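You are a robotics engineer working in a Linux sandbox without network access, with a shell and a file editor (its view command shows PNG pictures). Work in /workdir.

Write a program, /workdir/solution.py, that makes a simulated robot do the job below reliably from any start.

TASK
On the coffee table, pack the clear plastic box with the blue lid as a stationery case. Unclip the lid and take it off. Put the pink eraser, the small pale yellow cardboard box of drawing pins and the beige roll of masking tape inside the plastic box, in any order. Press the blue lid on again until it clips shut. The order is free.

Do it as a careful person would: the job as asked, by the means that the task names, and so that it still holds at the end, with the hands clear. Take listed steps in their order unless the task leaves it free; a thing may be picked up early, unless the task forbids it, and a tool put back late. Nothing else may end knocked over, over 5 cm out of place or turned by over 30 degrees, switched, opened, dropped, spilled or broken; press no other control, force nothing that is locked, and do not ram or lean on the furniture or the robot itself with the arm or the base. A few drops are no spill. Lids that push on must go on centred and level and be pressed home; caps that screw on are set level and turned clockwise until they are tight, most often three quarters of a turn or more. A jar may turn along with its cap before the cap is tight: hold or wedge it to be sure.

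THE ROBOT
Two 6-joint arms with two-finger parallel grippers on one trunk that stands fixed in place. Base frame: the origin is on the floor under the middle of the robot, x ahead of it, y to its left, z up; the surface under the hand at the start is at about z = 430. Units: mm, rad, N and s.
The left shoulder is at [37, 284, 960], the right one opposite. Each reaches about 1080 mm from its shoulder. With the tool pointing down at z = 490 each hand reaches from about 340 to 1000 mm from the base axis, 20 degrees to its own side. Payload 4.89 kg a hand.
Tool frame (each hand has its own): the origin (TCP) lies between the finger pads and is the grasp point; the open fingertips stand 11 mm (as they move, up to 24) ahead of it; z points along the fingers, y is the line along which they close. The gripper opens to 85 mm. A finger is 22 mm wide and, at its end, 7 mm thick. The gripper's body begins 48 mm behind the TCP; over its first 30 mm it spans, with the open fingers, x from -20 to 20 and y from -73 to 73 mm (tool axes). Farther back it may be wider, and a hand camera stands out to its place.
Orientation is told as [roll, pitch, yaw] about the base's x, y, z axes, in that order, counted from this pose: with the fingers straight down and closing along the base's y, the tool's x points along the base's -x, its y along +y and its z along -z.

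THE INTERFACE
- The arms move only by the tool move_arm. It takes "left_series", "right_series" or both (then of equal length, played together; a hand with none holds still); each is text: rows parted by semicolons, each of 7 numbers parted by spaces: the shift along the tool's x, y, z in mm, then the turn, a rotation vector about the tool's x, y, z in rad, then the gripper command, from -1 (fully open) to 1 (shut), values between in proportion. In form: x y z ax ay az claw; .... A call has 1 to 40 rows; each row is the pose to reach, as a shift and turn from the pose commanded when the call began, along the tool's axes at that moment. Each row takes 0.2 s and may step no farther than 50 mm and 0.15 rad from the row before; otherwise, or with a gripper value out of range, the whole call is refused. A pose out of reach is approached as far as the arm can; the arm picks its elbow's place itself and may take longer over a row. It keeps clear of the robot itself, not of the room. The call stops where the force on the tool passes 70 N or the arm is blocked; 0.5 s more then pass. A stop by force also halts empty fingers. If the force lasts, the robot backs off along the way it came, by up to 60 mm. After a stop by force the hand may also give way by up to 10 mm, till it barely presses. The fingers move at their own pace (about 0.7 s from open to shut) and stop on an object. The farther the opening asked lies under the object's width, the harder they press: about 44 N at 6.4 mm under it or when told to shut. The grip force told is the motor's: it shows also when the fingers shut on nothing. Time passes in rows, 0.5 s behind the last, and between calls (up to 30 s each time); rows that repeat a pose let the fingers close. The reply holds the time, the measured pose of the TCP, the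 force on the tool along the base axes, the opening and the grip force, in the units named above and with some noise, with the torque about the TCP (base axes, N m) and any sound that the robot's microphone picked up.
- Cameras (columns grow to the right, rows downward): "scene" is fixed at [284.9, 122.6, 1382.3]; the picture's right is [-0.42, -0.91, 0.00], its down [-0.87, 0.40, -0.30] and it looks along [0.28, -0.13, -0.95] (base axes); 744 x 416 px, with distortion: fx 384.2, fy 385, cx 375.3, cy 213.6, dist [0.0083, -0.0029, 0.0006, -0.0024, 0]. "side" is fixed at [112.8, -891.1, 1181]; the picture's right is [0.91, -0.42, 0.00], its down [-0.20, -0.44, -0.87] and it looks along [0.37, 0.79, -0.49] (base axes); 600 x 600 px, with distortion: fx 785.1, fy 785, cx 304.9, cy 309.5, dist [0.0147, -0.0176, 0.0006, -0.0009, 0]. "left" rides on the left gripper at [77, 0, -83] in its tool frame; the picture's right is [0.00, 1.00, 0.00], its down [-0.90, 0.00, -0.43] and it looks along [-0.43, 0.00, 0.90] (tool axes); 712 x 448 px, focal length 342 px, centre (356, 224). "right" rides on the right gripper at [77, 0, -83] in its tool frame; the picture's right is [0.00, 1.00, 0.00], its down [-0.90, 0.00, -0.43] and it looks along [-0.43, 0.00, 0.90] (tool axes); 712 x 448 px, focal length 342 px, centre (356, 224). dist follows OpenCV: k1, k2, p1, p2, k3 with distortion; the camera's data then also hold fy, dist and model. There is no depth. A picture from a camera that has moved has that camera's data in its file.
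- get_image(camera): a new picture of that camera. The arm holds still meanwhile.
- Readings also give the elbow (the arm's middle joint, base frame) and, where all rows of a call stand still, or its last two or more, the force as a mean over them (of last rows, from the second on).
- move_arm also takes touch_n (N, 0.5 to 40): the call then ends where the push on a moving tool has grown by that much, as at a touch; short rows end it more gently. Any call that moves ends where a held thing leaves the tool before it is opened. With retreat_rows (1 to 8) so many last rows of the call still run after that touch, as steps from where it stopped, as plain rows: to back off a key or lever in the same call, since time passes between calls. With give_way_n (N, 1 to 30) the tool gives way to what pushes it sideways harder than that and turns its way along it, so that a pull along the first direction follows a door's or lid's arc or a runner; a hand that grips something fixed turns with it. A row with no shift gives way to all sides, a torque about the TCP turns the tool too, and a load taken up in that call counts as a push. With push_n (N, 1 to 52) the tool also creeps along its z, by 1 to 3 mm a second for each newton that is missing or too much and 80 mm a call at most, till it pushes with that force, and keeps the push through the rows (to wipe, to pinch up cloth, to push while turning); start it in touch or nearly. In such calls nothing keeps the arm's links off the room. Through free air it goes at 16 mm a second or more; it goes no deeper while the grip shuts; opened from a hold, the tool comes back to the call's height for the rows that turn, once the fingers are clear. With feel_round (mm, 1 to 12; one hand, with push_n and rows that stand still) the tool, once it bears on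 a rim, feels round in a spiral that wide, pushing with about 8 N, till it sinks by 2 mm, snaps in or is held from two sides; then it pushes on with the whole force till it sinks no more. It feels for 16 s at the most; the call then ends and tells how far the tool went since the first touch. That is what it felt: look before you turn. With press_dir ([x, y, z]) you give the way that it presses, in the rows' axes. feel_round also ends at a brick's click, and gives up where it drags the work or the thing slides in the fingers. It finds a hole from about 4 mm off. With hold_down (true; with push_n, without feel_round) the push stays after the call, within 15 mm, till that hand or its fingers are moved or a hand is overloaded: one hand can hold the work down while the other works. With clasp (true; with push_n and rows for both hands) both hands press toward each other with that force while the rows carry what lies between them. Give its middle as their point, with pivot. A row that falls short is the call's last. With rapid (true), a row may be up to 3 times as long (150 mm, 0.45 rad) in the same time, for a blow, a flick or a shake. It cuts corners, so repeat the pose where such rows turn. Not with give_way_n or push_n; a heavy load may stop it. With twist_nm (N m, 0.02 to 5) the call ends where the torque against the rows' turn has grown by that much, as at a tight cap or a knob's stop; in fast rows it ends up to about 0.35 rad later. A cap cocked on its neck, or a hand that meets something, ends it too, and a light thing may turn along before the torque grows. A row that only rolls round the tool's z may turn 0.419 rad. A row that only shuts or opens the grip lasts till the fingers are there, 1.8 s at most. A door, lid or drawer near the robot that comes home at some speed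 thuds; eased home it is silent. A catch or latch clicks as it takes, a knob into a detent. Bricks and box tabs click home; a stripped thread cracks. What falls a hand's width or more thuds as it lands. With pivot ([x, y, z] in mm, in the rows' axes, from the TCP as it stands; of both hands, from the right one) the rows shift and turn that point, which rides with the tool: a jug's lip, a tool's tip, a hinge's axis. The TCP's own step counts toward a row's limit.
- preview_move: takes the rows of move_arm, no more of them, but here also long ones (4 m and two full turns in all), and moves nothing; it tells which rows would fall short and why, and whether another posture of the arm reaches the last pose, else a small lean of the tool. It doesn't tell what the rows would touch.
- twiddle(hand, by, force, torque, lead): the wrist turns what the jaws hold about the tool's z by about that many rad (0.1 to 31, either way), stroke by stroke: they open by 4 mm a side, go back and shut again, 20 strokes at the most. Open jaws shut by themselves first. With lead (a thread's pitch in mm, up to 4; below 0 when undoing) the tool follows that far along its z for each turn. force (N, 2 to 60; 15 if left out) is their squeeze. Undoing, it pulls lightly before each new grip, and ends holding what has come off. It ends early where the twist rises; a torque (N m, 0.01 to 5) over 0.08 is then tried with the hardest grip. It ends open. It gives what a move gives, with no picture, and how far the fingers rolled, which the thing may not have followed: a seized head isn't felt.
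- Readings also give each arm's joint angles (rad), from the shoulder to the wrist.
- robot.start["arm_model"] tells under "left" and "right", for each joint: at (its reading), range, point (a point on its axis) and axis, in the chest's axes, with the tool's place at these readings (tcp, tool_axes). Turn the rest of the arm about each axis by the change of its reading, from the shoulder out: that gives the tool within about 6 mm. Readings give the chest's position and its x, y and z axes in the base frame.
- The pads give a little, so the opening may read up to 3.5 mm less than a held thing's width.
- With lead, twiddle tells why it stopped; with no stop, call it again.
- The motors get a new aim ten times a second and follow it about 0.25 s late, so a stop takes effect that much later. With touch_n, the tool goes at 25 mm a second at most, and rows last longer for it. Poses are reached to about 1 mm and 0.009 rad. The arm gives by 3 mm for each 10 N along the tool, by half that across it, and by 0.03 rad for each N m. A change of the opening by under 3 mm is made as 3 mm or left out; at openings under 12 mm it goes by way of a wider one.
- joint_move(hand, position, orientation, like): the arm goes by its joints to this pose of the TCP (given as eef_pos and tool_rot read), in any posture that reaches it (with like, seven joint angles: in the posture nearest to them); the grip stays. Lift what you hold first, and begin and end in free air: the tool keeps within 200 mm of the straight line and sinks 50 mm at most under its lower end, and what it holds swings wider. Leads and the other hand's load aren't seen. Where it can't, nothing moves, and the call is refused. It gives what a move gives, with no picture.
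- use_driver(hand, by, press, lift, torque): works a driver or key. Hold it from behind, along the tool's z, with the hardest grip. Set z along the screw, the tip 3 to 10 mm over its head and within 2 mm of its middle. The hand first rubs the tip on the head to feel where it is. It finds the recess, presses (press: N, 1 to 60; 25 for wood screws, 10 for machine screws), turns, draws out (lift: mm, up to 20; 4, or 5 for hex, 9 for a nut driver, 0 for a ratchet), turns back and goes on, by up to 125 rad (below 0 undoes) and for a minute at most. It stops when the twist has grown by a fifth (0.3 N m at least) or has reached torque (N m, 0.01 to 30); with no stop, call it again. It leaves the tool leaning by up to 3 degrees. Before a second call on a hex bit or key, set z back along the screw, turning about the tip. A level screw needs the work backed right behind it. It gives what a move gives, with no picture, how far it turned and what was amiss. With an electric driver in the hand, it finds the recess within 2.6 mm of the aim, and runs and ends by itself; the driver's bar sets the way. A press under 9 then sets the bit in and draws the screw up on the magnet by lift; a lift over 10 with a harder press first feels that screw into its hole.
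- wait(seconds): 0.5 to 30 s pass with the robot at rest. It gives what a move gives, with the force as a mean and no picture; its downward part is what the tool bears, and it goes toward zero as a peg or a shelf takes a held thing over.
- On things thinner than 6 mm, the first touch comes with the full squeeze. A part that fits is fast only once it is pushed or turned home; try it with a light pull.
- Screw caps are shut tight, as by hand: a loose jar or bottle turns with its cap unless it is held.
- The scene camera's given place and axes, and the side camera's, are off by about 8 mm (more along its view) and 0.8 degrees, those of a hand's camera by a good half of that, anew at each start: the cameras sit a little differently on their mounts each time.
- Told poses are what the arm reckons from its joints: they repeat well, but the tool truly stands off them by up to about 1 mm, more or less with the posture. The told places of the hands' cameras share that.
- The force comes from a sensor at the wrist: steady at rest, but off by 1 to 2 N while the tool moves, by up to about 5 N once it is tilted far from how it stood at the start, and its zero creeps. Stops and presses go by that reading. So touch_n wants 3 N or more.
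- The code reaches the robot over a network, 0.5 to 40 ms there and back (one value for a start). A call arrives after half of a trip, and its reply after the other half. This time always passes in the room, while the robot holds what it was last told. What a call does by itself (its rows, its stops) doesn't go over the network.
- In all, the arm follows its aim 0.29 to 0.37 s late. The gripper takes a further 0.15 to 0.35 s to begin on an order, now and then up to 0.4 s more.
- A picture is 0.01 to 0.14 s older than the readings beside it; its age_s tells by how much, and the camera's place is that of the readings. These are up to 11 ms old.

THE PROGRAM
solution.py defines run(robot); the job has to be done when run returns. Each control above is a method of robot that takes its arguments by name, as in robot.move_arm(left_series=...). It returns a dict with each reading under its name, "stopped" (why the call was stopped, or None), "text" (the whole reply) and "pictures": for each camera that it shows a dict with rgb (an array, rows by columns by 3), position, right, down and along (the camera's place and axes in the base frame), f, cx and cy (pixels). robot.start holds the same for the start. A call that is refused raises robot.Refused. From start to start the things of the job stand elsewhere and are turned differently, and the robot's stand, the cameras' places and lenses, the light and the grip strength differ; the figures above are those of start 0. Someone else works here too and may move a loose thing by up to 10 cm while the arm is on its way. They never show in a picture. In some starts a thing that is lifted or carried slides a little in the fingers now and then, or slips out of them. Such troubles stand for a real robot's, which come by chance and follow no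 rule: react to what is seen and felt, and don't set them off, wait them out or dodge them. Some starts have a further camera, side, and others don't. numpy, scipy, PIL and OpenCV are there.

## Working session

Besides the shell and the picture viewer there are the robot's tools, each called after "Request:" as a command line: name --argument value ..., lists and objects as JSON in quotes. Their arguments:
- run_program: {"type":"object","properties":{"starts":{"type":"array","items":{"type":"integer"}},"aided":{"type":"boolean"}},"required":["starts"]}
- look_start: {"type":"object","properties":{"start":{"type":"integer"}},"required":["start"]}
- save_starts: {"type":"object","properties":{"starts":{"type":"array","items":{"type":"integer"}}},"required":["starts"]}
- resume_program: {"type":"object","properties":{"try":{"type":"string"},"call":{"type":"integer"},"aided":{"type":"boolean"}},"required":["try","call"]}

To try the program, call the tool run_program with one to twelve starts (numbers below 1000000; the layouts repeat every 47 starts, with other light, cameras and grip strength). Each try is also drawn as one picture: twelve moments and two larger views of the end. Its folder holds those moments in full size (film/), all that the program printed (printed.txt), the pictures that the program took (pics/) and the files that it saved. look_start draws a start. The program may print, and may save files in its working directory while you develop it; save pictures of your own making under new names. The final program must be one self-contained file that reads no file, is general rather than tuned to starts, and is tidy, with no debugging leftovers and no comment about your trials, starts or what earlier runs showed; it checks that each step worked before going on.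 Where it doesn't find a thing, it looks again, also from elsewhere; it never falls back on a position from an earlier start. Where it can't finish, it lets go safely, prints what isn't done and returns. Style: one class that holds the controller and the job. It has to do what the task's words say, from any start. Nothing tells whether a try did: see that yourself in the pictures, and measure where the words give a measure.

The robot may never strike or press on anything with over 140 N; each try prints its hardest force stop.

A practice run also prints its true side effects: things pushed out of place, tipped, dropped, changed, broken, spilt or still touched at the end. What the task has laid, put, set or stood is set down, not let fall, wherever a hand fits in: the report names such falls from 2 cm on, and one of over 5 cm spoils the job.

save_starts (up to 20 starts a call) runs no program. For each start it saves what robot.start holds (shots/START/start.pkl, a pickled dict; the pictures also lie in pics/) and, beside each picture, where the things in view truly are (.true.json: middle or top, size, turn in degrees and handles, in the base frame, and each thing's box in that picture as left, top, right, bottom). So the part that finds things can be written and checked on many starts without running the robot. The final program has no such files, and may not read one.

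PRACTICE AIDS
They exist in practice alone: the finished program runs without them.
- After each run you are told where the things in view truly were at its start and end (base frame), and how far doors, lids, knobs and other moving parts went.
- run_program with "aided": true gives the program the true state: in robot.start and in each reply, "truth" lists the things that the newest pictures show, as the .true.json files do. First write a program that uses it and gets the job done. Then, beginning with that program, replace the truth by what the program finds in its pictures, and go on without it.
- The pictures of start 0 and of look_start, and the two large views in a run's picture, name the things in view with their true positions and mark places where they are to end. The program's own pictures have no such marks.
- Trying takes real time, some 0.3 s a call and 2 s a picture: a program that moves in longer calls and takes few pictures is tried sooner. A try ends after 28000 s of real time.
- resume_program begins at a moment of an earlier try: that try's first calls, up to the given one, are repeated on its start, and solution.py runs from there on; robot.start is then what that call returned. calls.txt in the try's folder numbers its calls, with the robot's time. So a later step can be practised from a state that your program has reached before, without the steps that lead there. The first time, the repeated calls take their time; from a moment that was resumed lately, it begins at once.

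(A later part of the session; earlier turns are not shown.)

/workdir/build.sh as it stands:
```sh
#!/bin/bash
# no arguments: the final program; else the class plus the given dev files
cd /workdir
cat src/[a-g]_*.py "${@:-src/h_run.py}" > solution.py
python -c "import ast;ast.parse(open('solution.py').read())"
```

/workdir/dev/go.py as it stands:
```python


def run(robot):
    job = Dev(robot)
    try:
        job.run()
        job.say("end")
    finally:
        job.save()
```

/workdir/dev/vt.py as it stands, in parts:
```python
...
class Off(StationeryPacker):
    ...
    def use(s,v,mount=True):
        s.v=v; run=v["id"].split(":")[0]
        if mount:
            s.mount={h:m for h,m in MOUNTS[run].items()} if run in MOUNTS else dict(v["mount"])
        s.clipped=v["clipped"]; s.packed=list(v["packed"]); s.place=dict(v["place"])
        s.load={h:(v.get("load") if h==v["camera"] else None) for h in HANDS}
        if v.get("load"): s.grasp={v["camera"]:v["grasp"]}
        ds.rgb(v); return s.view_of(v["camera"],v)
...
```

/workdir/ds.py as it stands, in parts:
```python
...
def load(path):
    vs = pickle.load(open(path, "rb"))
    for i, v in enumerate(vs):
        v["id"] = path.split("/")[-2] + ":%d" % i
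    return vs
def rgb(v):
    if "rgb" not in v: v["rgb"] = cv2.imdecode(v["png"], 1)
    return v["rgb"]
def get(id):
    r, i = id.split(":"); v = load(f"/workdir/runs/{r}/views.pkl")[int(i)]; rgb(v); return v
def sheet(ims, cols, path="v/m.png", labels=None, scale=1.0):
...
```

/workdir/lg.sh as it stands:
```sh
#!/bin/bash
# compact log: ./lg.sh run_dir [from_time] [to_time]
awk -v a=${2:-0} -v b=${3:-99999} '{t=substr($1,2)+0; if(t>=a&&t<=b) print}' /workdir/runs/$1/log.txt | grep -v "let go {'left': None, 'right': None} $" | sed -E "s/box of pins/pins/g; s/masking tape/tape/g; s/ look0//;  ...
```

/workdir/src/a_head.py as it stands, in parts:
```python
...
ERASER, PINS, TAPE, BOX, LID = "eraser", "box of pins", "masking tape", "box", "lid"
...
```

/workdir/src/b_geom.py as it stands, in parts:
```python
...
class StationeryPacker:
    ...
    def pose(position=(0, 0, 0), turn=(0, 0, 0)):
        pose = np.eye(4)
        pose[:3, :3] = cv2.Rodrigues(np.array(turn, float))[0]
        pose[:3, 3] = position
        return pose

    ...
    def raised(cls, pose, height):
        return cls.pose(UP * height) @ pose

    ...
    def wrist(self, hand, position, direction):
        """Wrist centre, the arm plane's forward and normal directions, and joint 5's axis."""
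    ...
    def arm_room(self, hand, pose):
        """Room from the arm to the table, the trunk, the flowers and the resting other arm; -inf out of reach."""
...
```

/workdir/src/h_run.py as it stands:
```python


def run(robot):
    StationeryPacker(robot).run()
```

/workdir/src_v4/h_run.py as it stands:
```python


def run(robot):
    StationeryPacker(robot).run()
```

```bash
cd /workdir && ./lg.sh 033_start2 440 530 | cut -c1-140 | head -30; echo; ./lg.sh 033_start33 330 560 | grep -v "MISSED\|confirm" | cut -c1-170 | head -40; python - <<'EOF'
import ds
ims=[];lab=[]
vs=ds.load("runs/033_start2/views.pkl")
c=[v for v in vs if "confirm:box of pins" in v["stack"][:2]][-6:-2]
vs=ds.load("runs/033_start61/views.pkl"); c+=[v for v in vs if any(s.startswith("search") for s in v["stack"])][:1]
vs=ds.load("runs/033_start33/views.pkl"); c+=[v for v in vs if "search:box of pins" in v["stack"]][:1]+vs[-3:-1]
for v in c: ims.append(ds.rgb(v)); lab.append(v["id"]+" t%d"%v["time"])
ds.sheet(ims,4,"v/m.png",lab,scale=0.55)
EOF
```

```text
t442 spot pins v59 search [0.69] [681.4 -149.8 490. ] look3 err [0.6 0.3 0. ] y-83 TILT 90
t451 spot pins v60 confirm [0.75, 0.74] [681.4 -151.1 490. ] look3 err [-0.3 1.2 0. ] y88 TILT 90
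t451 spot box v60 check_neighbours [0.97, 0.62] [617.1 -91.2 491. ] err [1.4 0.2 0. ] y-0
t451 spot lid v60 check_neighbours [] MISSED
t454 spot pins v61 confirm [] MISSED
t454 let go {'left': None, 'right': None} the pins is no longer where it was
t460 spot box v62 inspect [0.94, 0.94] [616.4 -90.7 491. ] err [1.7 -0.6 0. ] y-0
t463 spot pins v63 search [0.73] [680.2 -150.2 490. ] look3 err [1.1 1.4 0. ] y-84 TILT 90
t466 spot pins v64 search [0.64] [680.3 -150.7 490. ] look3 err [0.7 1.7 0. ] y-83 TILT 90
t478 spot pins v65 confirm [] MISSED
t478 let go {'left': None, 'right': None} the pins is no longer where it was
t481 spot box v66 inspect [0.97, 0.97] [618.3 -90.6 491. ] err [0.2 0.6 0. ] y-0
t483 spot pins v67 search [] MISSED
t494 spot pins v69 search [] MISSED
t494 spot pins v- search [] MISSED
t501 spot pins v70 search [0.78] [681.8 -148.9 490. ] look3 err [0.9 -0.6 0. ] y85 TILT 90
t504 spot pins v71 search [0.82, 0.6] [680.8 -148.8 490. ] look3 err [1.7 -0. 0. ] y87 TILT 90
t513 spot pins v72 confirm [0.73, 0.73] [681.5 -150.7 490. ] look3 err [-0.2 0.8 0. ] y-88 TILT 90
t513 spot box v72 check_neighbours [0.97, 0.62] [617.2 -90.9 491. ] err [1.2 0.1 0. ] y-0
t513 spot lid v72 check_neighbours [] MISSED
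t516 spot pins v73 confirm [] MISSED
t516 let go {'left': None, 'right': None} the pins is no longer where it was
t522 spot box v74 inspect [0.94, 0.94] [616.6 -91. 491. ] err [1.7 -0.3 0. ] y-0
t524 spot pins v75 search [0.72] [680. -151.6 490. ] look3 err [0.3 2.5 0. ] y90 TILT 90
t527 spot pins v76 search [0.7] [680.3 -150.7 490. ] look3 err [0.7 1.7 0. ] y85 TILT 90

t332 spot box v43 inspect [0.84, 0.84] [805.3 -14.7 491. ] err [0.3 0.7 0. ] y0
t361 spot pins v48 search [0.77, 0.7] [812.4 -18.6 474. ] look2 err [-4.2 -0.5 -24. ] y-0 TILT 90
t364 spot pins v49 search [0.64] [810.8 -19.5 474. ] look2 err [-2.3 -0.5 -24. ] y-0 TILT 90
t364 STEP shut_box
t367 spot lid v50 inspect [0.95, 0.95] [708.8 109.3 457. ] err [-0.1 -0.3 0. ] y0
t367 lid grasp right long lean 0 fit True cost 10
t378 touch in pinch_lid right left 9.0 [740.8 80.4 475. ]
t381 grip right lid gap 11.9 39.6
t389 FUMBLE lid
t389 let go {'left': None, 'right': 'lid'} the lid slipped out of the fingers
t412 examined True v57 [866.2 -67.9 475.4] tilt 42.2 {'centre': [862.0, -64.0, 469.0], 'yaw': -132.0, 'tilt': 43, 'foot_top_z': [430.0, 509.0]}
t412 lid grasp right long lean 20 fit False cost 177
t425 touch in pinch_lid right left 8.0 [848.1 -61.4 518.9]
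t428 grip right lid gap 11.9 39.4
t428 set down lid [-0. 150.]
t435 lid in hand v60 changed by 0.0 0.000 [699.5 90.3 530.8] [701.0, 91.0, 522.0] [513.0, 531.0] 0
t448 spot lid v61 inspect [0.93, 0.93] [700. 91.2 457. ] err [-0.2 -0.1 0. ] y0
t448 lid grasp right long lean 0 fit True cost 9
t463 touch in pinch_lid right left 8.9 [730.8 60.7 474.9]
t466 grip right lid gap 11.9 40.1
t469 lid in hand v64 changed by 0.0 0.000 [733.7 55.9 532. ] [734.0, 56.0, 523.0] [514.0, 532.0] 0
t469 spot box v64 watch_box [0.98] [803. -13.3 491. ] err [1.6 -1.2 0. ] y0
t512 examined True v67 [798.4 -11.7 501.6] tilt 3.2 {'centre': [798.0, -13.0, 493.0], 'yaw': -135.0, 'tilt': 2, 'foot_top_z': [482.0, 504.0]}
t530 touch in press_lid left left 4.4 [797.1 -12.3 520.7]
t536 heard: snap
t540 STEP return_box
t543 spot lid v69 inspect [0.79, 0.72] [801.2 -9.7 498. ] err [-4.6 -1.5 0. ] y-0
```

View /workdir/v/m.png

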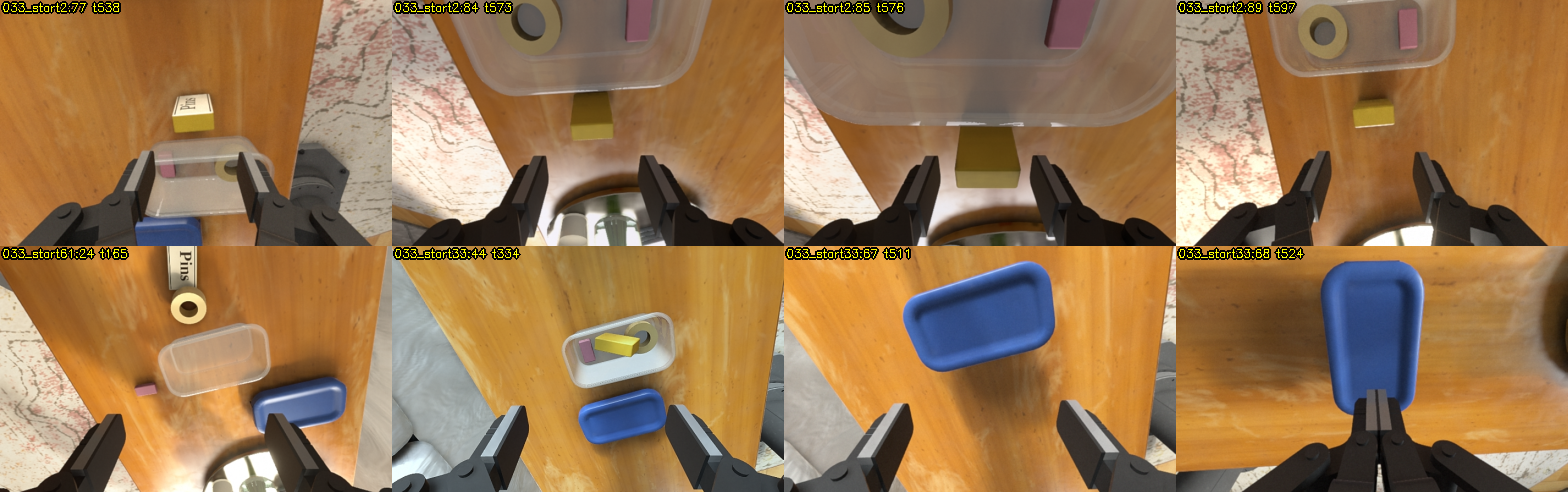

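```bash
cd /workdir && ./build.sh dev/log.py dev/go.py && echo built
```

```text
built
```

Request:
run_program --starts '[72,73,74,75,77,78,79,80,81,82,83,84]'

```text
start 72: the program ran to its end; ended at 329 s after 212 calls; force stops 0; side effects: none; picture: runs/034_start72/film.png
truly, at the start (base frame, mm): food box middle [692.0, 33.0, 460.0], turned -135.0 degrees; pink eraser middle [587.0, -81.0, 435.0], turned -25.0 degrees; drawing pin box middle [503.0, -38.0, 440.0], turned 167.0 degrees; masking tape roll middle [699.0, 283.0, 439.0], turned 72.0 degrees; tied bunch of tulips middle [987.0, -224.0, 678.0], turned -135.0 degrees; frosted candle glass middle [913.0, -269.0, 472.0], turned -135.0 degrees; glass jar with ribbon middle [987.0, -223.0, 521.0], turned -160.0 degrees; hearth-side leaf support middle [734.0, -214.0, 395.0], slid to 0.0 (shut 0.0, open 150.0); lid middle [692.0, 33.0, 489.0], turned -135.0 degrees; round silver tray middle [1022.0, -231.0, 441.0], turned -135.0 degrees
truly, at the end (base frame, mm): food box middle [680.0, 27.0, 460.0], turned -136.0 degrees; pink eraser middle [714.0, 62.0, 439.0], turned -46.0 degrees; drawing pin box middle [690.0, 38.0, 444.0], turned 134.0 degrees; masking tape roll middle [647.0, -2.0, 443.0], turned 38.0 degrees
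truly, parts that move: hearth-side leaf support slides from 0 (shut) to 150 (open) mm: 0 at the start, 0 to 0 on the way, 0 at the end; hearth-side table leaf turns from 0 (shut) to 90 (open) degrees: -0 at the start, -0 to -0 on the way, -0 at the end; sofa-side table leaf turns from 0 (shut) to 90 (open) degrees: -0 at the start, -0 to -0 on the way, -0 at the end

start 73: the program ran to its end; ended at 487 s after 287 calls; force stops 0; side effects: none; picture: runs/034_start73/film.png
truly, at the start (base frame, mm): food box middle [680.0, -27.0, 460.0], turned -135.0 degrees; pink eraser middle [767.0, -238.0, 435.0], turned 144.0 degrees; drawing pin box middle [584.0, 17.0, 440.0], turned 57.0 degrees; masking tape roll middle [604.0, 197.0, 439.0], turned 97.0 degrees; tied bunch of tulips middle [976.0, -283.0, 678.0], turned -135.0 degrees; frosted candle glass middle [902.0, -329.0, 472.0], turned -135.0 degrees; lid middle [680.0, -27.0, 489.0], turned -135.0 degrees; glass jar with ribbon middle [976.0, -283.0, 521.0], turned -160.0 degrees
truly, at the end (base frame, mm): food box middle [678.0, -39.0, 460.0], turned -135.0 degrees; pink eraser middle [712.0, -4.0, 439.0], turned 135.0 degrees; drawing pin box middle [689.0, -28.0, 444.0], turned -45.0 degrees; masking tape roll middle [646.0, -70.0, 443.0], turned 7.0 degrees
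truly, parts that move: hearth-side table leaf turns from 0 (shut) to 90 (open) degrees: -0 at the start, -0 to -0 on the way, -0 at the end; sofa-side table leaf turns from 0 (shut) to 90 (open) degrees: -0 at the start, -0 to -0 on the way, -0 at the end
Trying again: the lid slipped out of the fingers.
Trying again: the lid slipped out of the fingers.

start 74: the program ran to its end; ended at 365 s after 233 calls; force stops 0; side effects: none; picture: runs/034_start74/film.png
truly, at the start (base frame, mm): food box middle [663.0, 61.0, 460.0], turned -135.0 degrees; pink eraser middle [566.0, -29.0, 435.0], turned 82.0 degrees; drawing pin box middle [496.0, 115.0, 440.0], turned 37.0 degrees; masking tape roll middle [404.0, 35.0, 439.0], turned 37.0 degrees; lid middle [663.0, 61.0, 489.0], turned -135.0 degrees; tied bunch of tulips middle [959.0, -195.0, 678.0], turned -135.0 degrees; frosted candle glass middle [885.0, -241.0, 472.0], turned -135.0 degrees; hearth-side leaf support middle [734.0, -214.0, 395.0], slid to 0.0 (shut 0.0, open 150.0); glass jar with ribbon middle [959.0, -195.0, 521.0], turned -160.0 degrees
truly, at the end (base frame, mm): food box middle [652.0, 56.0, 460.0], turned -135.0 degrees; pink eraser middle [686.0, 90.0, 439.0], turned 135.0 degrees; drawing pin box middle [663.0, 66.0, 444.0], turned -45.0 degrees; masking tape roll middle [621.0, 25.0, 443.0], turned -53.0 degrees
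truly, parts that move: hearth-side leaf support slides from 0 (shut) to 150 (open) mm: 0 at the start, 0 to 0 on the way, 0 at the end; hearth-side table leaf turns from 0 (shut) to 90 (open) degrees: -0 at the start, -0 to -0 on the way, -0 at the end; sofa-side table leaf turns from 0 (shut) to 90 (open) degrees: -0 at the start, -0 to -0 on the way, -0 at the end
Trying again: the fingers met something beside the masking tape.
Trying again: the masking tape has moved.

start 75: the program ran to its end; ended at 561 s after 347 calls; force stops 0; side effects: none; picture: runs/034_start75/film.png
truly, at the start (base frame, mm): food box middle [729.0, -49.0, 460.0], turned -135.0 degrees; pink eraser middle [771.0, -191.0, 435.0], turned -16.0 degrees; drawing pin box middle [711.0, 96.0, 440.0], turned 20.0 degrees; masking tape roll middle [533.0, 164.0, 439.0], turned -9.0 degrees; tied bunch of tulips middle [1025.0, -305.0, 678.0], turned -135.0 degrees; lid middle [729.0, -49.0, 489.0], turned -135.0 degrees; hearth-side leaf support middle [769.0, -249.0, 395.0], slid to 0.0 (shut 0.0, open 150.0); frosted candle glass middle [950.0, -351.0, 472.0], turned -135.0 degrees; glass jar with ribbon middle [1025.0, -305.0, 521.0], turned -160.0 degrees; hearth-side table leaf middle [664.0, -354.0, 298.0], turned to -0.0 degrees (shut 0.0, open 90.0)
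truly, at the end (base frame, mm): food box middle [720.0, -64.0, 460.0], turned -136.0 degrees; pink eraser middle [756.0, -30.0, 439.0], turned -47.0 degrees; drawing pin box middle [731.0, -54.0, 444.0], turned -46.0 degrees; masking tape roll middle [690.0, -91.0, 443.0], turned -44.0 degrees
truly, parts that move: hearth-side leaf support slides from 0 (shut) to 150 (open) mm: 0 at the start, 0 to 0 on the way, 0 at the end; hearth-side table leaf turns from 0 (shut) to 90 (open) degrees: -0 at the start, -0 to -0 on the way, -0 at the end; sofa-side table leaf turns from 0 (shut) to 90 (open) degrees: -0 at the start, -0 to -0 on the way, -0 at the end
Trying again: the lid does not sit level on the box.
Trying again: the lid does not sit level on the box.
Trying again: the fingers missed the lid.
Trying again: the lid does not sit level on the box.

start 77: the program ran to its end; ended at 412 s after 242 calls; force stops 0; side effects: none; picture: runs/034_start77/film.png
truly, at the start (base frame, mm): food box middle [787.0, 80.0, 460.0], turned -135.0 degrees; pink eraser middle [919.0, -15.0, 435.0], turned 110.0 degrees; food box top [787.0, 80.0, 434.0], turned -135.0 degrees; drawing pin box middle [384.0, 18.0, 440.0], turned -167.0 degrees; masking tape roll middle [779.0, 290.0, 439.0], turned -86.0 degrees; tied bunch of tulips middle [1083.0, -176.0, 678.0], turned -135.0 degrees; frosted candle glass middle [1008.0, -222.0, 472.0], turned -135.0 degrees; glass jar with ribbon middle [1083.0, -176.0, 521.0], turned -160.0 degrees; lid middle [787.0, 80.0, 489.0], turned -135.0 degrees
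truly, at the end (base frame, mm): food box middle [778.0, 75.0, 460.0], turned -134.0 degrees; pink eraser middle [814.0, 110.0, 439.0], turned 135.0 degrees; drawing pin box middle [789.0, 86.0, 444.0], turned 136.0 degrees; masking tape roll middle [748.0, 44.0, 443.0], turned -143.0 degrees
truly, parts that move: sofa-side leaf support slides from 0 (shut) to 150 (open) mm: 0 at the start, 0 to 0 on the way, 0 at the end; sofa-side table leaf turns from 0 (shut) to 90 (open) degrees: -0 at the start, -0 to -0 on the way, -0 at the end; hearth-side table leaf turns from 0 (shut) to 90 (open) degrees: -0 at the start, -0 to -0 on the way, -0 at the end
Trying again: the masking tape has moved.

start 78: the program ran to its end; ended at 573 s after 351 calls; force stops 0; side effects: none; picture: runs/034_start78/film.png
truly, at the start (base frame, mm): food box middle [670.0, 54.0, 460.0], turned -135.0 degrees; pink eraser middle [738.0, -127.0, 435.0], turned 154.0 degrees; drawing pin box middle [544.0, -15.0, 440.0], turned 129.0 degrees; masking tape roll middle [798.0, 240.0, 439.0], turned -30.0 degrees; tied bunch of tulips middle [966.0, -202.0, 678.0], turned -135.0 degrees; lid middle [670.0, 54.0, 489.0], turned -135.0 degrees; frosted candle glass middle [892.0, -248.0, 472.0], turned -135.0 degrees; glass jar with ribbon middle [966.0, -202.0, 521.0], turned -160.0 degrees; round silver tray middle [1001.0, -209.0, 441.0], turned -135.0 degrees
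truly, at the end (base frame, mm): food box middle [662.0, 39.0, 460.0], turned -135.0 degrees; pink eraser middle [696.0, 73.0, 439.0], turned 135.0 degrees; drawing pin box middle [673.0, 49.0, 444.0], turned -45.0 degrees; masking tape roll middle [632.0, 8.0, 443.0], turned -58.0 degrees
truly, parts that move: hearth-side table leaf turns from 0 (shut) to 90 (open) degrees: -0 at the start, -0 to -0 on the way, -0 at the end; sofa-side table leaf turns from 0 (shut) to 90 (open) degrees: -0 at the start, -0 to -0 on the way, -0 at the end
Trying again: the masking tape is no longer where it was.
Trying again: the eraser slipped out of the fingers.
Trying again: something lies where the box of pins was to be set down.
Trying again: something lies where the box of pins was to be set down.
Trying again: the box of pins slipped out of the fingers.
Trying again: the lid slipped out of the fingers.
Trying again: the lid slipped out of the fingers.

start 79: the program ran to its end; ended at 752 s after 479 calls; force stops 0; side effects: none; picture: runs/034_start79/film.png
truly, at the start (base frame, mm): food box middle [742.0, -35.0, 460.0], turned -135.0 degrees; pink eraser middle [735.0, -411.0, 435.0], turned -43.0 degrees; drawing pin box middle [680.0, -165.0, 440.0], turned -100.0 degrees; masking tape roll middle [803.0, 166.0, 439.0], turned -126.0 degrees; lid middle [742.0, -35.0, 489.0], turned -135.0 degrees; tied bunch of tulips middle [1038.0, -291.0, 678.0], turned -135.0 degrees; frosted candle glass middle [964.0, -337.0, 472.0], turned -135.0 degrees; hearth-side table leaf middle [629.0, -389.0, 298.0], turned to -0.0 degrees (shut 0.0, open 90.0); glass jar with ribbon middle [1038.0, -291.0, 521.0], turned -160.0 degrees
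truly, at the end (base frame, mm): food box middle [726.0, -61.0, 460.0], turned -132.0 degrees; pink eraser middle [756.0, -25.0, 439.0], turned -42.0 degrees; drawing pin box middle [736.0, -50.0, 444.0], turned -42.0 degrees; masking tape roll middle [697.0, -93.0, 443.0], turned -155.0 degrees
truly, parts that move: hearth-side table leaf turns from 0 (shut) to 90 (open) degrees: -0 at the start, -0 to -0 on the way, -0 at the end; sofa-side leaf support slides from 0 (shut) to 150 (open) mm: 0 at the start, 0 to 0 on the way, 0 at the end; sofa-side table leaf turns from 0 (shut) to 90 (open) degrees: -0 at the start, -0 to -0 on the way, -0 at the end
Trying again: the masking tape has moved.
Trying again: the lid does not sit level on the box.
Trying again: the lid does not sit level on the box.
Trying again: the lid does not sit level on the box.
Trying again: the lid does not sit level on the box.
Trying again: the lid does not sit level on the box.
Trying again: the lid does not sit level on the box.
Trying again: the lid does not sit level on the box.
Trying again: the lid does not sit level on the box.
Giving up: the lid does not sit level on the box. Not done: clip the lid on, put the box back.

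start 80: the program ran to its end; ended at 377 s after 234 calls; force stops 0; side effects: none; picture: runs/034_start80/film.png
truly, at the start (base frame, mm): food box middle [808.0, -13.0, 460.0], turned -135.0 degrees; pink eraser middle [888.0, -206.0, 435.0], turned -132.0 degrees; drawing pin box middle [639.0, 233.0, 440.0], turned -75.0 degrees; masking tape roll middle [539.0, 75.0, 439.0], turned -119.0 degrees; lid middle [808.0, -13.0, 489.0], turned -135.0 degrees; hearth-side table leaf middle [629.0, -248.0, 298.0], turned to -0.0 degrees (shut 0.0, open 90.0)
truly, at the end (base frame, mm): food box middle [798.0, -16.0, 460.0], turned -135.0 degrees; pink eraser middle [833.0, 20.0, 439.0], turned -45.0 degrees; drawing pin box middle [809.0, -6.0, 444.0], turned -45.0 degrees; masking tape roll middle [767.0, -46.0, 443.0], turned 155.0 degrees
truly, parts that move: hearth-side table leaf turns from 0 (shut) to 90 (open) degrees: -0 at the start, -0 to -0 on the way, -0 at the end; sofa-side table leaf turns from 0 (shut) to 90 (open) degrees: -0 at the start, -0 to -0 on the way, -0 at the end
Trying again: the fingers missed the masking tape.
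Trying again: the masking tape has moved.

start 81: the program ran to its end; ended at 493 s after 299 calls; force stops 0; side effects: none; picture: runs/034_start81/film.png
truly, at the start (base frame, mm): food box middle [705.0, -38.0, 460.0], turned -90.0 degrees; pink eraser middle [730.0, -175.0, 435.0], turned 122.0 degrees; drawing pin box middle [539.0, 47.0, 440.0], turned -160.0 degrees; masking tape roll middle [587.0, 176.0, 439.0], turned -82.0 degrees; lid middle [705.0, -38.0, 489.0], turned -90.0 degrees; hearth-side leaf support middle [820.0, -182.0, 395.0], slid to 0.0 (shut 0.0, open 150.0); tied bunch of tulips middle [1095.0, -10.0, 678.0], turned -90.0 degrees
truly, at the end (base frame, mm): food box middle [702.0, -49.0, 460.0], turned -90.0 degrees; pink eraser middle [700.0, -1.0, 439.0], turned -179.0 degrees; drawing pin box middle [702.0, -34.0, 444.0], turned -180.0 degrees; masking tape roll middle [702.0, -93.0, 443.0], turned -68.0 degrees
truly, parts that move: hearth-side leaf support slides from 0 (shut) to 150 (open) mm: 0 at the start, 0 to 0 on the way, 0 at the end; sofa-side table leaf turns from 0 (shut) to 90 (open) degrees: -0 at the start, -0 to -0 on the way, -0 at the end; hearth-side table leaf turns from 0 (shut) to 90 (open) degrees: -0 at the start, -0 to -0 on the way, -0 at the end
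Trying again: the lid slipped out of the fingers.
Trying again: the lid slipped out of the fingers.
Trying again: the lid slipped out of the fingers.

start 82: the program ran to its end; ended at 352 s after 218 calls; force stops 0; side effects: none; picture: runs/034_start82/film.png
truly, at the start (base frame, mm): food box middle [668.0, -110.0, 460.0], turned -135.0 degrees; pink eraser middle [803.0, -276.0, 435.0], turned -78.0 degrees; drawing pin box middle [457.0, -9.0, 440.0], turned -157.0 degrees; masking tape roll middle [700.0, 177.0, 439.0], turned -109.0 degrees; tied bunch of tulips middle [963.0, -366.0, 678.0], turned -135.0 degrees; lid middle [668.0, -110.0, 489.0], turned -135.0 degrees; frosted candle glass middle [889.0, -412.0, 472.0], turned -135.0 degrees; glass jar with ribbon middle [963.0, -366.0, 521.0], turned -160.0 degrees; round silver tray middle [999.0, -373.0, 441.0], turned -135.0 degrees
truly, at the end (base frame, mm): food box middle [656.0, -116.0, 460.0], turned -134.0 degrees; pink eraser middle [690.0, -80.0, 439.0], turned -44.0 degrees; drawing pin box middle [667.0, -107.0, 444.0], turned 136.0 degrees; masking tape roll middle [625.0, -146.0, 443.0], turned -142.0 degrees
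truly, parts that move: sofa-side leaf support slides from 0 (shut) to 150 (open) mm: 0 at the start, 0 to 0 on the way, 0 at the end; hearth-side table leaf turns from 0 (shut) to 90 (open) degrees: -0 at the start, -0 to -0 on the way, -0 at the end; sofa-side table leaf turns from 0 (shut) to 90 (open) degrees: -0 at the start, -0 to -0 on the way, -0 at the end

start 83: the program ran to its end; ended at 502 s after 296 calls; force stops 0; side effects: none; picture: runs/034_start83/film.png
truly, at the start (base frame, mm): food box middle [915.0, -120.0, 460.0], turned -135.0 degrees; pink eraser middle [890.0, -329.0, 435.0], turned 167.0 degrees; drawing pin box middle [830.0, -54.0, 440.0], turned -167.0 degrees; masking tape roll middle [733.0, 114.0, 439.0], turned -148.0 degrees
truly, at the end (base frame, mm): food box middle [905.0, -122.0, 460.0], turned -134.0 degrees; pink eraser middle [939.0, -87.0, 439.0], turned 136.0 degrees; food box top [905.0, -122.0, 434.0], turned -134.0 degrees; drawing pin box middle [916.0, -112.0, 444.0], turned 135.0 degrees; masking tape roll middle [877.0, -155.0, 443.0], turned 155.0 degrees
truly, parts that move: hearth-side table leaf turns from 0 (shut) to 90 (open) degrees: -0 at the start, -0 to -0 on the way, -0 at the end
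Trying again: the box of pins has moved.

start 84: the program ran to its end; ended at 402 s after 237 calls; force stops 0; side effects: none; picture: runs/034_start84/film.png
truly, at the start (base frame, mm): food box middle [811.0, -87.0, 460.0], turned -135.0 degrees; pink eraser middle [815.0, -334.0, 435.0], turned -100.0 degrees; drawing pin box middle [810.0, -210.0, 440.0], turned 57.0 degrees; masking tape roll middle [795.0, 251.0, 439.0], turned -110.0 degrees; hearth-side leaf support middle [734.0, -214.0, 395.0], slid to 0.0 (shut 0.0, open 150.0); hearth-side table leaf middle [629.0, -319.0, 298.0], turned to -0.0 degrees (shut 0.0, open 90.0); lid middle [811.0, -87.0, 489.0], turned -135.0 degrees
truly, at the end (base frame, mm): food box middle [802.0, -90.0, 460.0], turned -135.0 degrees; pink eraser middle [836.0, -56.0, 439.0], turned -45.0 degrees; drawing pin box middle [813.0, -79.0, 444.0], turned 135.0 degrees; masking tape roll middle [771.0, -121.0, 443.0], turned 38.0 degrees
truly, parts that move: hearth-side leaf support slides from 0 (shut) to 150 (open) mm: 0 at the start, 0 to 0 on the way, 0 at the end; hearth-side table leaf turns from 0 (shut) to 90 (open) degrees: -0 at the start, -0 to -0 on the way, -0 at the end; sofa-side leaf support slides from 0 (shut) to 150 (open) mm: 0 at the start, 0 to 0 on the way, 0 at the end; sofa-side table leaf turns from 0 (shut) to 90 (open) degrees: -0 at the start, -0 to -0 on the way, -0 at the end
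```

```bash
cd /workdir && grep -h "calibrated" runs/034_start7[59]/log.txt | cut -c1-200; ./lg.sh 034_start79 250 480 | grep -v "check_neigh" | cut -c1-140 | head -50; echo; ./lg.sh 034_start75 270 560 | grep "examined\|touch\|hand\|let go\|heard\|watch" | cut -c1-140
```

```text
t69 calibrated ['r', 'r', 'r', 'r', 'r', 'l', 'l', 'l', 'l', 'l'] [ 3.9  4.5 -0.7 -5.9  4.9  4.7] [ 5.6  2.9  0.5 -8.  -4.9 -6.2] 
t68 calibrated ['r', 'r', 'r', 'r', 'r', 'l', 'l', 'l', 'l', 'l'] [ -0.2   0.2   3.6 -11.8   2.3   7. ] [-0.8 -1.3 -2.6 -3.1 -1.4  1.3] 
t251 grip left pins gap 39.6 8.4
t255 spot box v33 watch_box [0.94, 0.67] [737.1 -38.1 491. ] 
t262 touch in put_in left left 3.7 [747.6 -27.9 467.1]
t267 spot box v34 put_in [0.93, 0.93] [736.3 -39.8 491. ] 
t267 spot pins v34 spot_in_box [0.82, 0.82] [746.8 -29.4 454. ] 
t267 STEP shut_box
t270 spot lid v35 inspect [0.92, 0.92] [626.3 60.9 457. ] 
t270 lid grasp left long lean 0 fit True cost 9
t276 spot lid v36 confirm [0.95, 0.94] [625.6 60.5 457. ] 
t278 spot lid v37 confirm [0.93, 0.89] [626. 61.1 457. ] 
t283 touch in pinch_lid left left 8.9 [655.8 30.7 474.9]
t286 grip left lid gap 11.9 41.7
t289 lid in hand v38 changed by 0.0 0.000 [664.6 30.3 532.2] None None None
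t289 spot box v38 watch_box [0.96, 0.7] [736.9 -39.3 491. ] 
t299 left hand out of reach, approached as far as the arm can: row 8 (row 8: joint 3 at its end (1 is at the shoulder); short by 5.0 mm and 
t301 left hand out of reach, approached as far as the arm can: row 3 (row 3: joint 3 at its end (1 is at the shoulder); short by 4.0 mm and 
t302 left hand out of reach, approached as far as the arm can: row 4 (row 4: joint 3 at its end (1 is at the shoulder); short by 3.0 mm and 
t304 touch in lay_lid_on left left 6.6 [762.7 -70.6 527.4]
t324 examined True v41 [722.6 -31.3 503.2] tilt 11.9 
t324 let go {'left': None, 'right': None} the lid does not sit level on the box
t328 spot lid v42 inspect [0.97] [722.5 -31. 503.2] 
t328 lid grasp left long lean 0 fit True cost 9
t336 spot lid v43 confirm [0.96] [722.2 -31.6 503.2] 
t339 spot lid v44 confirm [0.96] [722.6 -30.9 503.2] 
t343 touch in pinch_lid left left 8.9 [750.7 -57.8 529.6]
t346 grip left lid gap 11.9 41.9
t349 lid in hand v45 changed by 0.0 0.000 [665.1 30.9 532.1] None None None
t349 spot box v45 watch_box [0.94] [735.6 -41.3 491. ] 
t360 left hand out of reach, approached as far as the arm can: row 8 (row 8: joint 3 at its end (1 is at the shoulder); short by 5.0 mm and 
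t361 left hand out of reach, approached as far as the arm can: row 3 (row 3: joint 3 at its end (1 is at the shoulder); short by 4.0 mm and 
t362 left hand out of reach, approached as far as the arm can: row 4 (row 4: joint 3 at its end (1 is at the shoulder); short by 4.0 mm and 
t364 touch in lay_lid_on left left 8.0 [763.8 -74.1 527.8]
t384 examined True v48 [722.6 -36.1 503.2] tilt 12.0 
t384 let go {'left': None, 'right': None} the lid does not sit level on the box
t388 spot lid v49 inspect [0.96] [722.9 -35.7 503.2] 
t388 lid grasp left long lean 0 fit True cost 9
t396 spot lid v50 confirm [0.96] [722.1 -36.3 503.2] 
t399 spot lid v51 confirm [0.95] [722.8 -35.6 503.2] 
t403 touch in pinch_lid left left 8.6 [749.4 -63. 529.2]
t406 grip left lid gap 11.9 42.2
t410 lid in hand v52 changed by 0.0 0.000 [664.1 29.2 532.4] None None None
t410 spot box v52 watch_box [0.96] [734.3 -45.2 491. ] 
t420 left hand out of reach, approached as far as the arm can: row 8 (row 8: joint 3 at its end (1 is at the shoulder); short by 5.0 mm and 
t421 left hand out of reach, approached as far as the arm can: row 2 (row 2: joint 3 at its end (1 is at the shoulder); short by 3.0 mm and 
t423 left hand out of reach, approached as far as the arm can: row 4 (row 4: joint 3 at its end (1 is at the shoulder); short by 3.0 mm and 
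t425 touch in lay_lid_on left left 7.2 [761.7 -76.2 527.7]
t445 examined True v55 [722.2 -38.1 503.4] tilt 12.1 
t445 let go {'left': None, 'right': None} the lid does not sit level on the box
t449 spot lid v56 inspect [0.96] [721.9 -38.1 503.4] 
t449 lid grasp left long lean 0 fit True cost 9

t276 touch in pinch_lid left left 9.5 [600.1 -25.6 475.5]
t283 lid in hand v35 changed by 0.0 0.000 [652.3 18.2 532.1] None None None
t283 spot box v35 watch_box [0.96, 0.7] [724. -52.8 491. ] 
t294 left hand out of reach, approached as far as the arm can: row 8 (row 8: joint 3 at its end (1 is at the shoulder); short by 4.0 mm and 
t295 left hand out of reach, approached as far as the arm can: row 3 (row 3: joint 3 at its end (1 is at the shoulder); short by 4.0 mm and 
t297 left hand out of reach, approached as far as the arm can: row 5 (row 5: joint 3 at its end (1 is at the shoulder); short by 3.0 mm and 
t299 touch in lay_lid_on left left 7.5 [750. -84.5 528.2]
t319 examined True v38 [709.3 -44.3 503.5] tilt 12.8 
t319 let go {'left': None, 'right': None} the lid does not sit level on the box
t338 touch in pinch_lid left left 8.4 [736.4 -71.5 530.1]
t344 lid in hand v42 changed by 0.0 0.000 [652.4 18.1 531.4] None None None
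t344 spot box v42 watch_box [0.96, 0.69] [722.1 -54.2 491. ] 
t355 left hand out of reach, approached as far as the arm can: row 8 (row 8: joint 3 at its end (1 is at the shoulder); short by 4.0 mm and 
t357 left hand out of reach, approached as far as the arm can: row 3 (row 3: joint 3 at its end (1 is at the shoulder); short by 4.0 mm and 
t358 left hand out of reach, approached as far as the arm can: row 5 (row 5: joint 3 at its end (1 is at the shoulder); short by 4.0 mm and 
t360 touch in lay_lid_on left left 7.8 [748.9 -86.4 528.2]
t381 examined True v45 [715.5 -54.4 507. ] tilt 9.2 
t381 let go {'left': None, 'right': None} the lid does not sit level on the box
t400 touch in pinch_lid left left 7.4 [742.5 -82.2 529.8]
t406 let go {'left': None, 'right': None} the fingers missed the lid
t420 touch in pinch_lid left left 13.5 [687.2 -25.6 522.6]
t426 lid in hand v52 changed by 11.0 0.099 [792.5 -123.2 520.6] None None None
t426 spot box v52 watch_box [0.97] [721.4 -56.1 491. ] 
t463 examined True v55 [727.8 -70.4 503.8] tilt 10.6 
t463 let go {'left': None, 'right': None} the lid does not sit level on the box
t482 touch in pinch_lid left left 9.6 [699. -44.3 529.9]
t489 lid in hand v59 changed by 0.0 0.000 [792. -126.8 532.2] None None None
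t489 spot box v59 watch_box [0.96] [718.6 -58.5 491. ] 
t525 examined True v62 [718.3 -63.8 499.6] tilt 1.4 
t541 touch in press_lid left left 5.1 [717.8 -64.2 519.5]
t547 heard: snap
```

```bash
cd /workdir && grep -c "out of reach" runs/03[04]_start*/log.txt | grep -v ":0"; grep -h "out of reach" runs/03[04]_start*/log.txt | grep -v "joint 3 at" | cut -c1-160 | head; cat dev/p1.py dev/off.py; cd dev; cat > p3.py <<'EOF'
from vt import *
j=Off()
for id in ("034_start79:38","034_start75:35"):
    v=ds.get(id); j.use(v); seat=j.raised(j.place[BOX],7); g=v["grasp"]; side=np.sign(g[1,3]); hand=v["camera"]
    def hinged(point, shift, turn):
        return seat @ j.pose(np.add(point, shift), np.radians(turn)) @ j.pose(np.negative(point)) @ g
    tab, skirt = (83.0, 0.0, -27.0), (0.0, 47.0 * side, -17.0)
    for p in (seat@g,hinged(tab, (4, 0, 14), (0, 6, 0)),hinged(skirt, (-4, 4.5 * side, 14), (-12 * side, 0, 0)),hinged(skirt, (-4, 4.5 * side, 4), (-12 * side, 0, 0)),hinged(skirt, (-4, -4 * side, 4), (-12 * side, 0, 0))):
        c,f,n,a=j.wrist(hand,p[:3,3],p[:3,2]); inner=c-100*a; sh=np.array([60,420,960.])
        print(id,round(np.hypot((inner-sh)@f,inner[2]-960),1),j.arm_room(hand,p))
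EOF
python p3.py
```

```text
runs/034_start75/log.txt:6
runs/034_start79/log.txt:24
runs/034_start82/log.txt:1
exec(open('/workdir/dev/off.py').read())
for s in range(int(sys.argv[1]),47,2):
    j=job(s); t0=time.time(); lid=j.place[LID]
    n=[(len(j.viewpoints(h,lid[:3,3],165.0)),sum(bool(j.viewpoints(h,t,330.0)) for t in j.apply(lid,[(a,140,-60),(-a,-140,-60)]))) for h,a in zip(HANDS,(90,-90))]
    try:
        wp=j.work_place()
    except StepFailed as e: print(s,e); continue
    out=f"{s} views {n} shift {wp[:2,3]-j.place[BOX][:2,3]} {j.slider(wp)} way {j.in_the_way(wp)}"
    g=j.place[BOX]@j.body_grasp()
    r0=min(j.gripper_room(j.backed(g,b),OPEN,[BOX,LID]) for b in (0,20,40,60))
    for m in j.in_the_way(wp): j.lost.add(m)
    j.put(BOX,wp); g=wp@j.body_grasp()
    out+=" body room %.0f %.0f"%(r0,min(j.gripper_room(j.backed(g,b),OPEN,[BOX,LID]) for b in (0,20,40,60)))
    j.clipped=False; j.load["left"]=LID; j.grasp["left"]=j.lid_pinch(-25.0); j.width["left"]=RIM_WIDTH; j.aim["left"]=j.raised(j.place[LID]@j.grasp["left"],24)
    t1=time.time(); p=j.place_for_load("left"); t1=time.time()-t1
    j.load["left"]=None; j.place[LID]=p
    rel=np.linalg.inv(wp)@p
    lg=[j.lid_grasp()]
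    out+=" lid %s y%.0f edge %.0f room %.0f way %.0f %s"%(rel[:2,3],np.degrees(j.yaw(rel)),j.edge_room(j.apply(p,j.outline(LID))),j.room_for(j.apply(p,j.outline(LID)),[LID]),lg[0][0] if lg else -1,lg[0][1][0]+("" if lg[0][4] else " UNFIT"))
    for m in SMALL_THINGS:
        if m in j.lost: continue
        o=j.grasps(m); out+=" | "+(o[0][0][0]+("" if o[0][-1] else " REGRASP") if o else "NONE"); j.packed.add(m)
    print(out,"%.1fs"%t1,flush=True)
import sys,pickle,time,glob,numpy as np
sys.path.insert(0,'/workdir')
exec(''.join(open(f).read() for f in sorted(glob.glob('/workdir/src/[a-g]_*.py')))+open('/workdir/dev/log.py').read())
from lay import truth,start
np.set_printoptions(precision=1,suppress=True,linewidth=200)
def job(s):
    class R: start=start(s%47)
    j=Dev(R); j.truth=truth(s%47)
    j.put(BOX,j.true_pose(BOX)); j.tray=j.apply(j.place[BOX],(48,-420,0))[:2]
    for n in SMALL_THINGS: j.put(n,j.true_pose(n))
    j.find_table([j.view_of("scene",R.start["pictures"]["scene"])])
    j.aim=dict(j.rest)
    return j
034_start79:38 775.7 224.311027098406
034_start79:38 776.3 230.58608906994004
034_start79:38 831.1 -inf
034_start79:38 833.2 -inf
034_start79:38 824.9 -inf
034_start75:35 773.1 220.135009520371
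034_start75:35 773.2 226.61687925972154
034_start75:35 828.7 -inf
034_start75:35 830.9 -inf
034_start75:35 822.6 -inf
```

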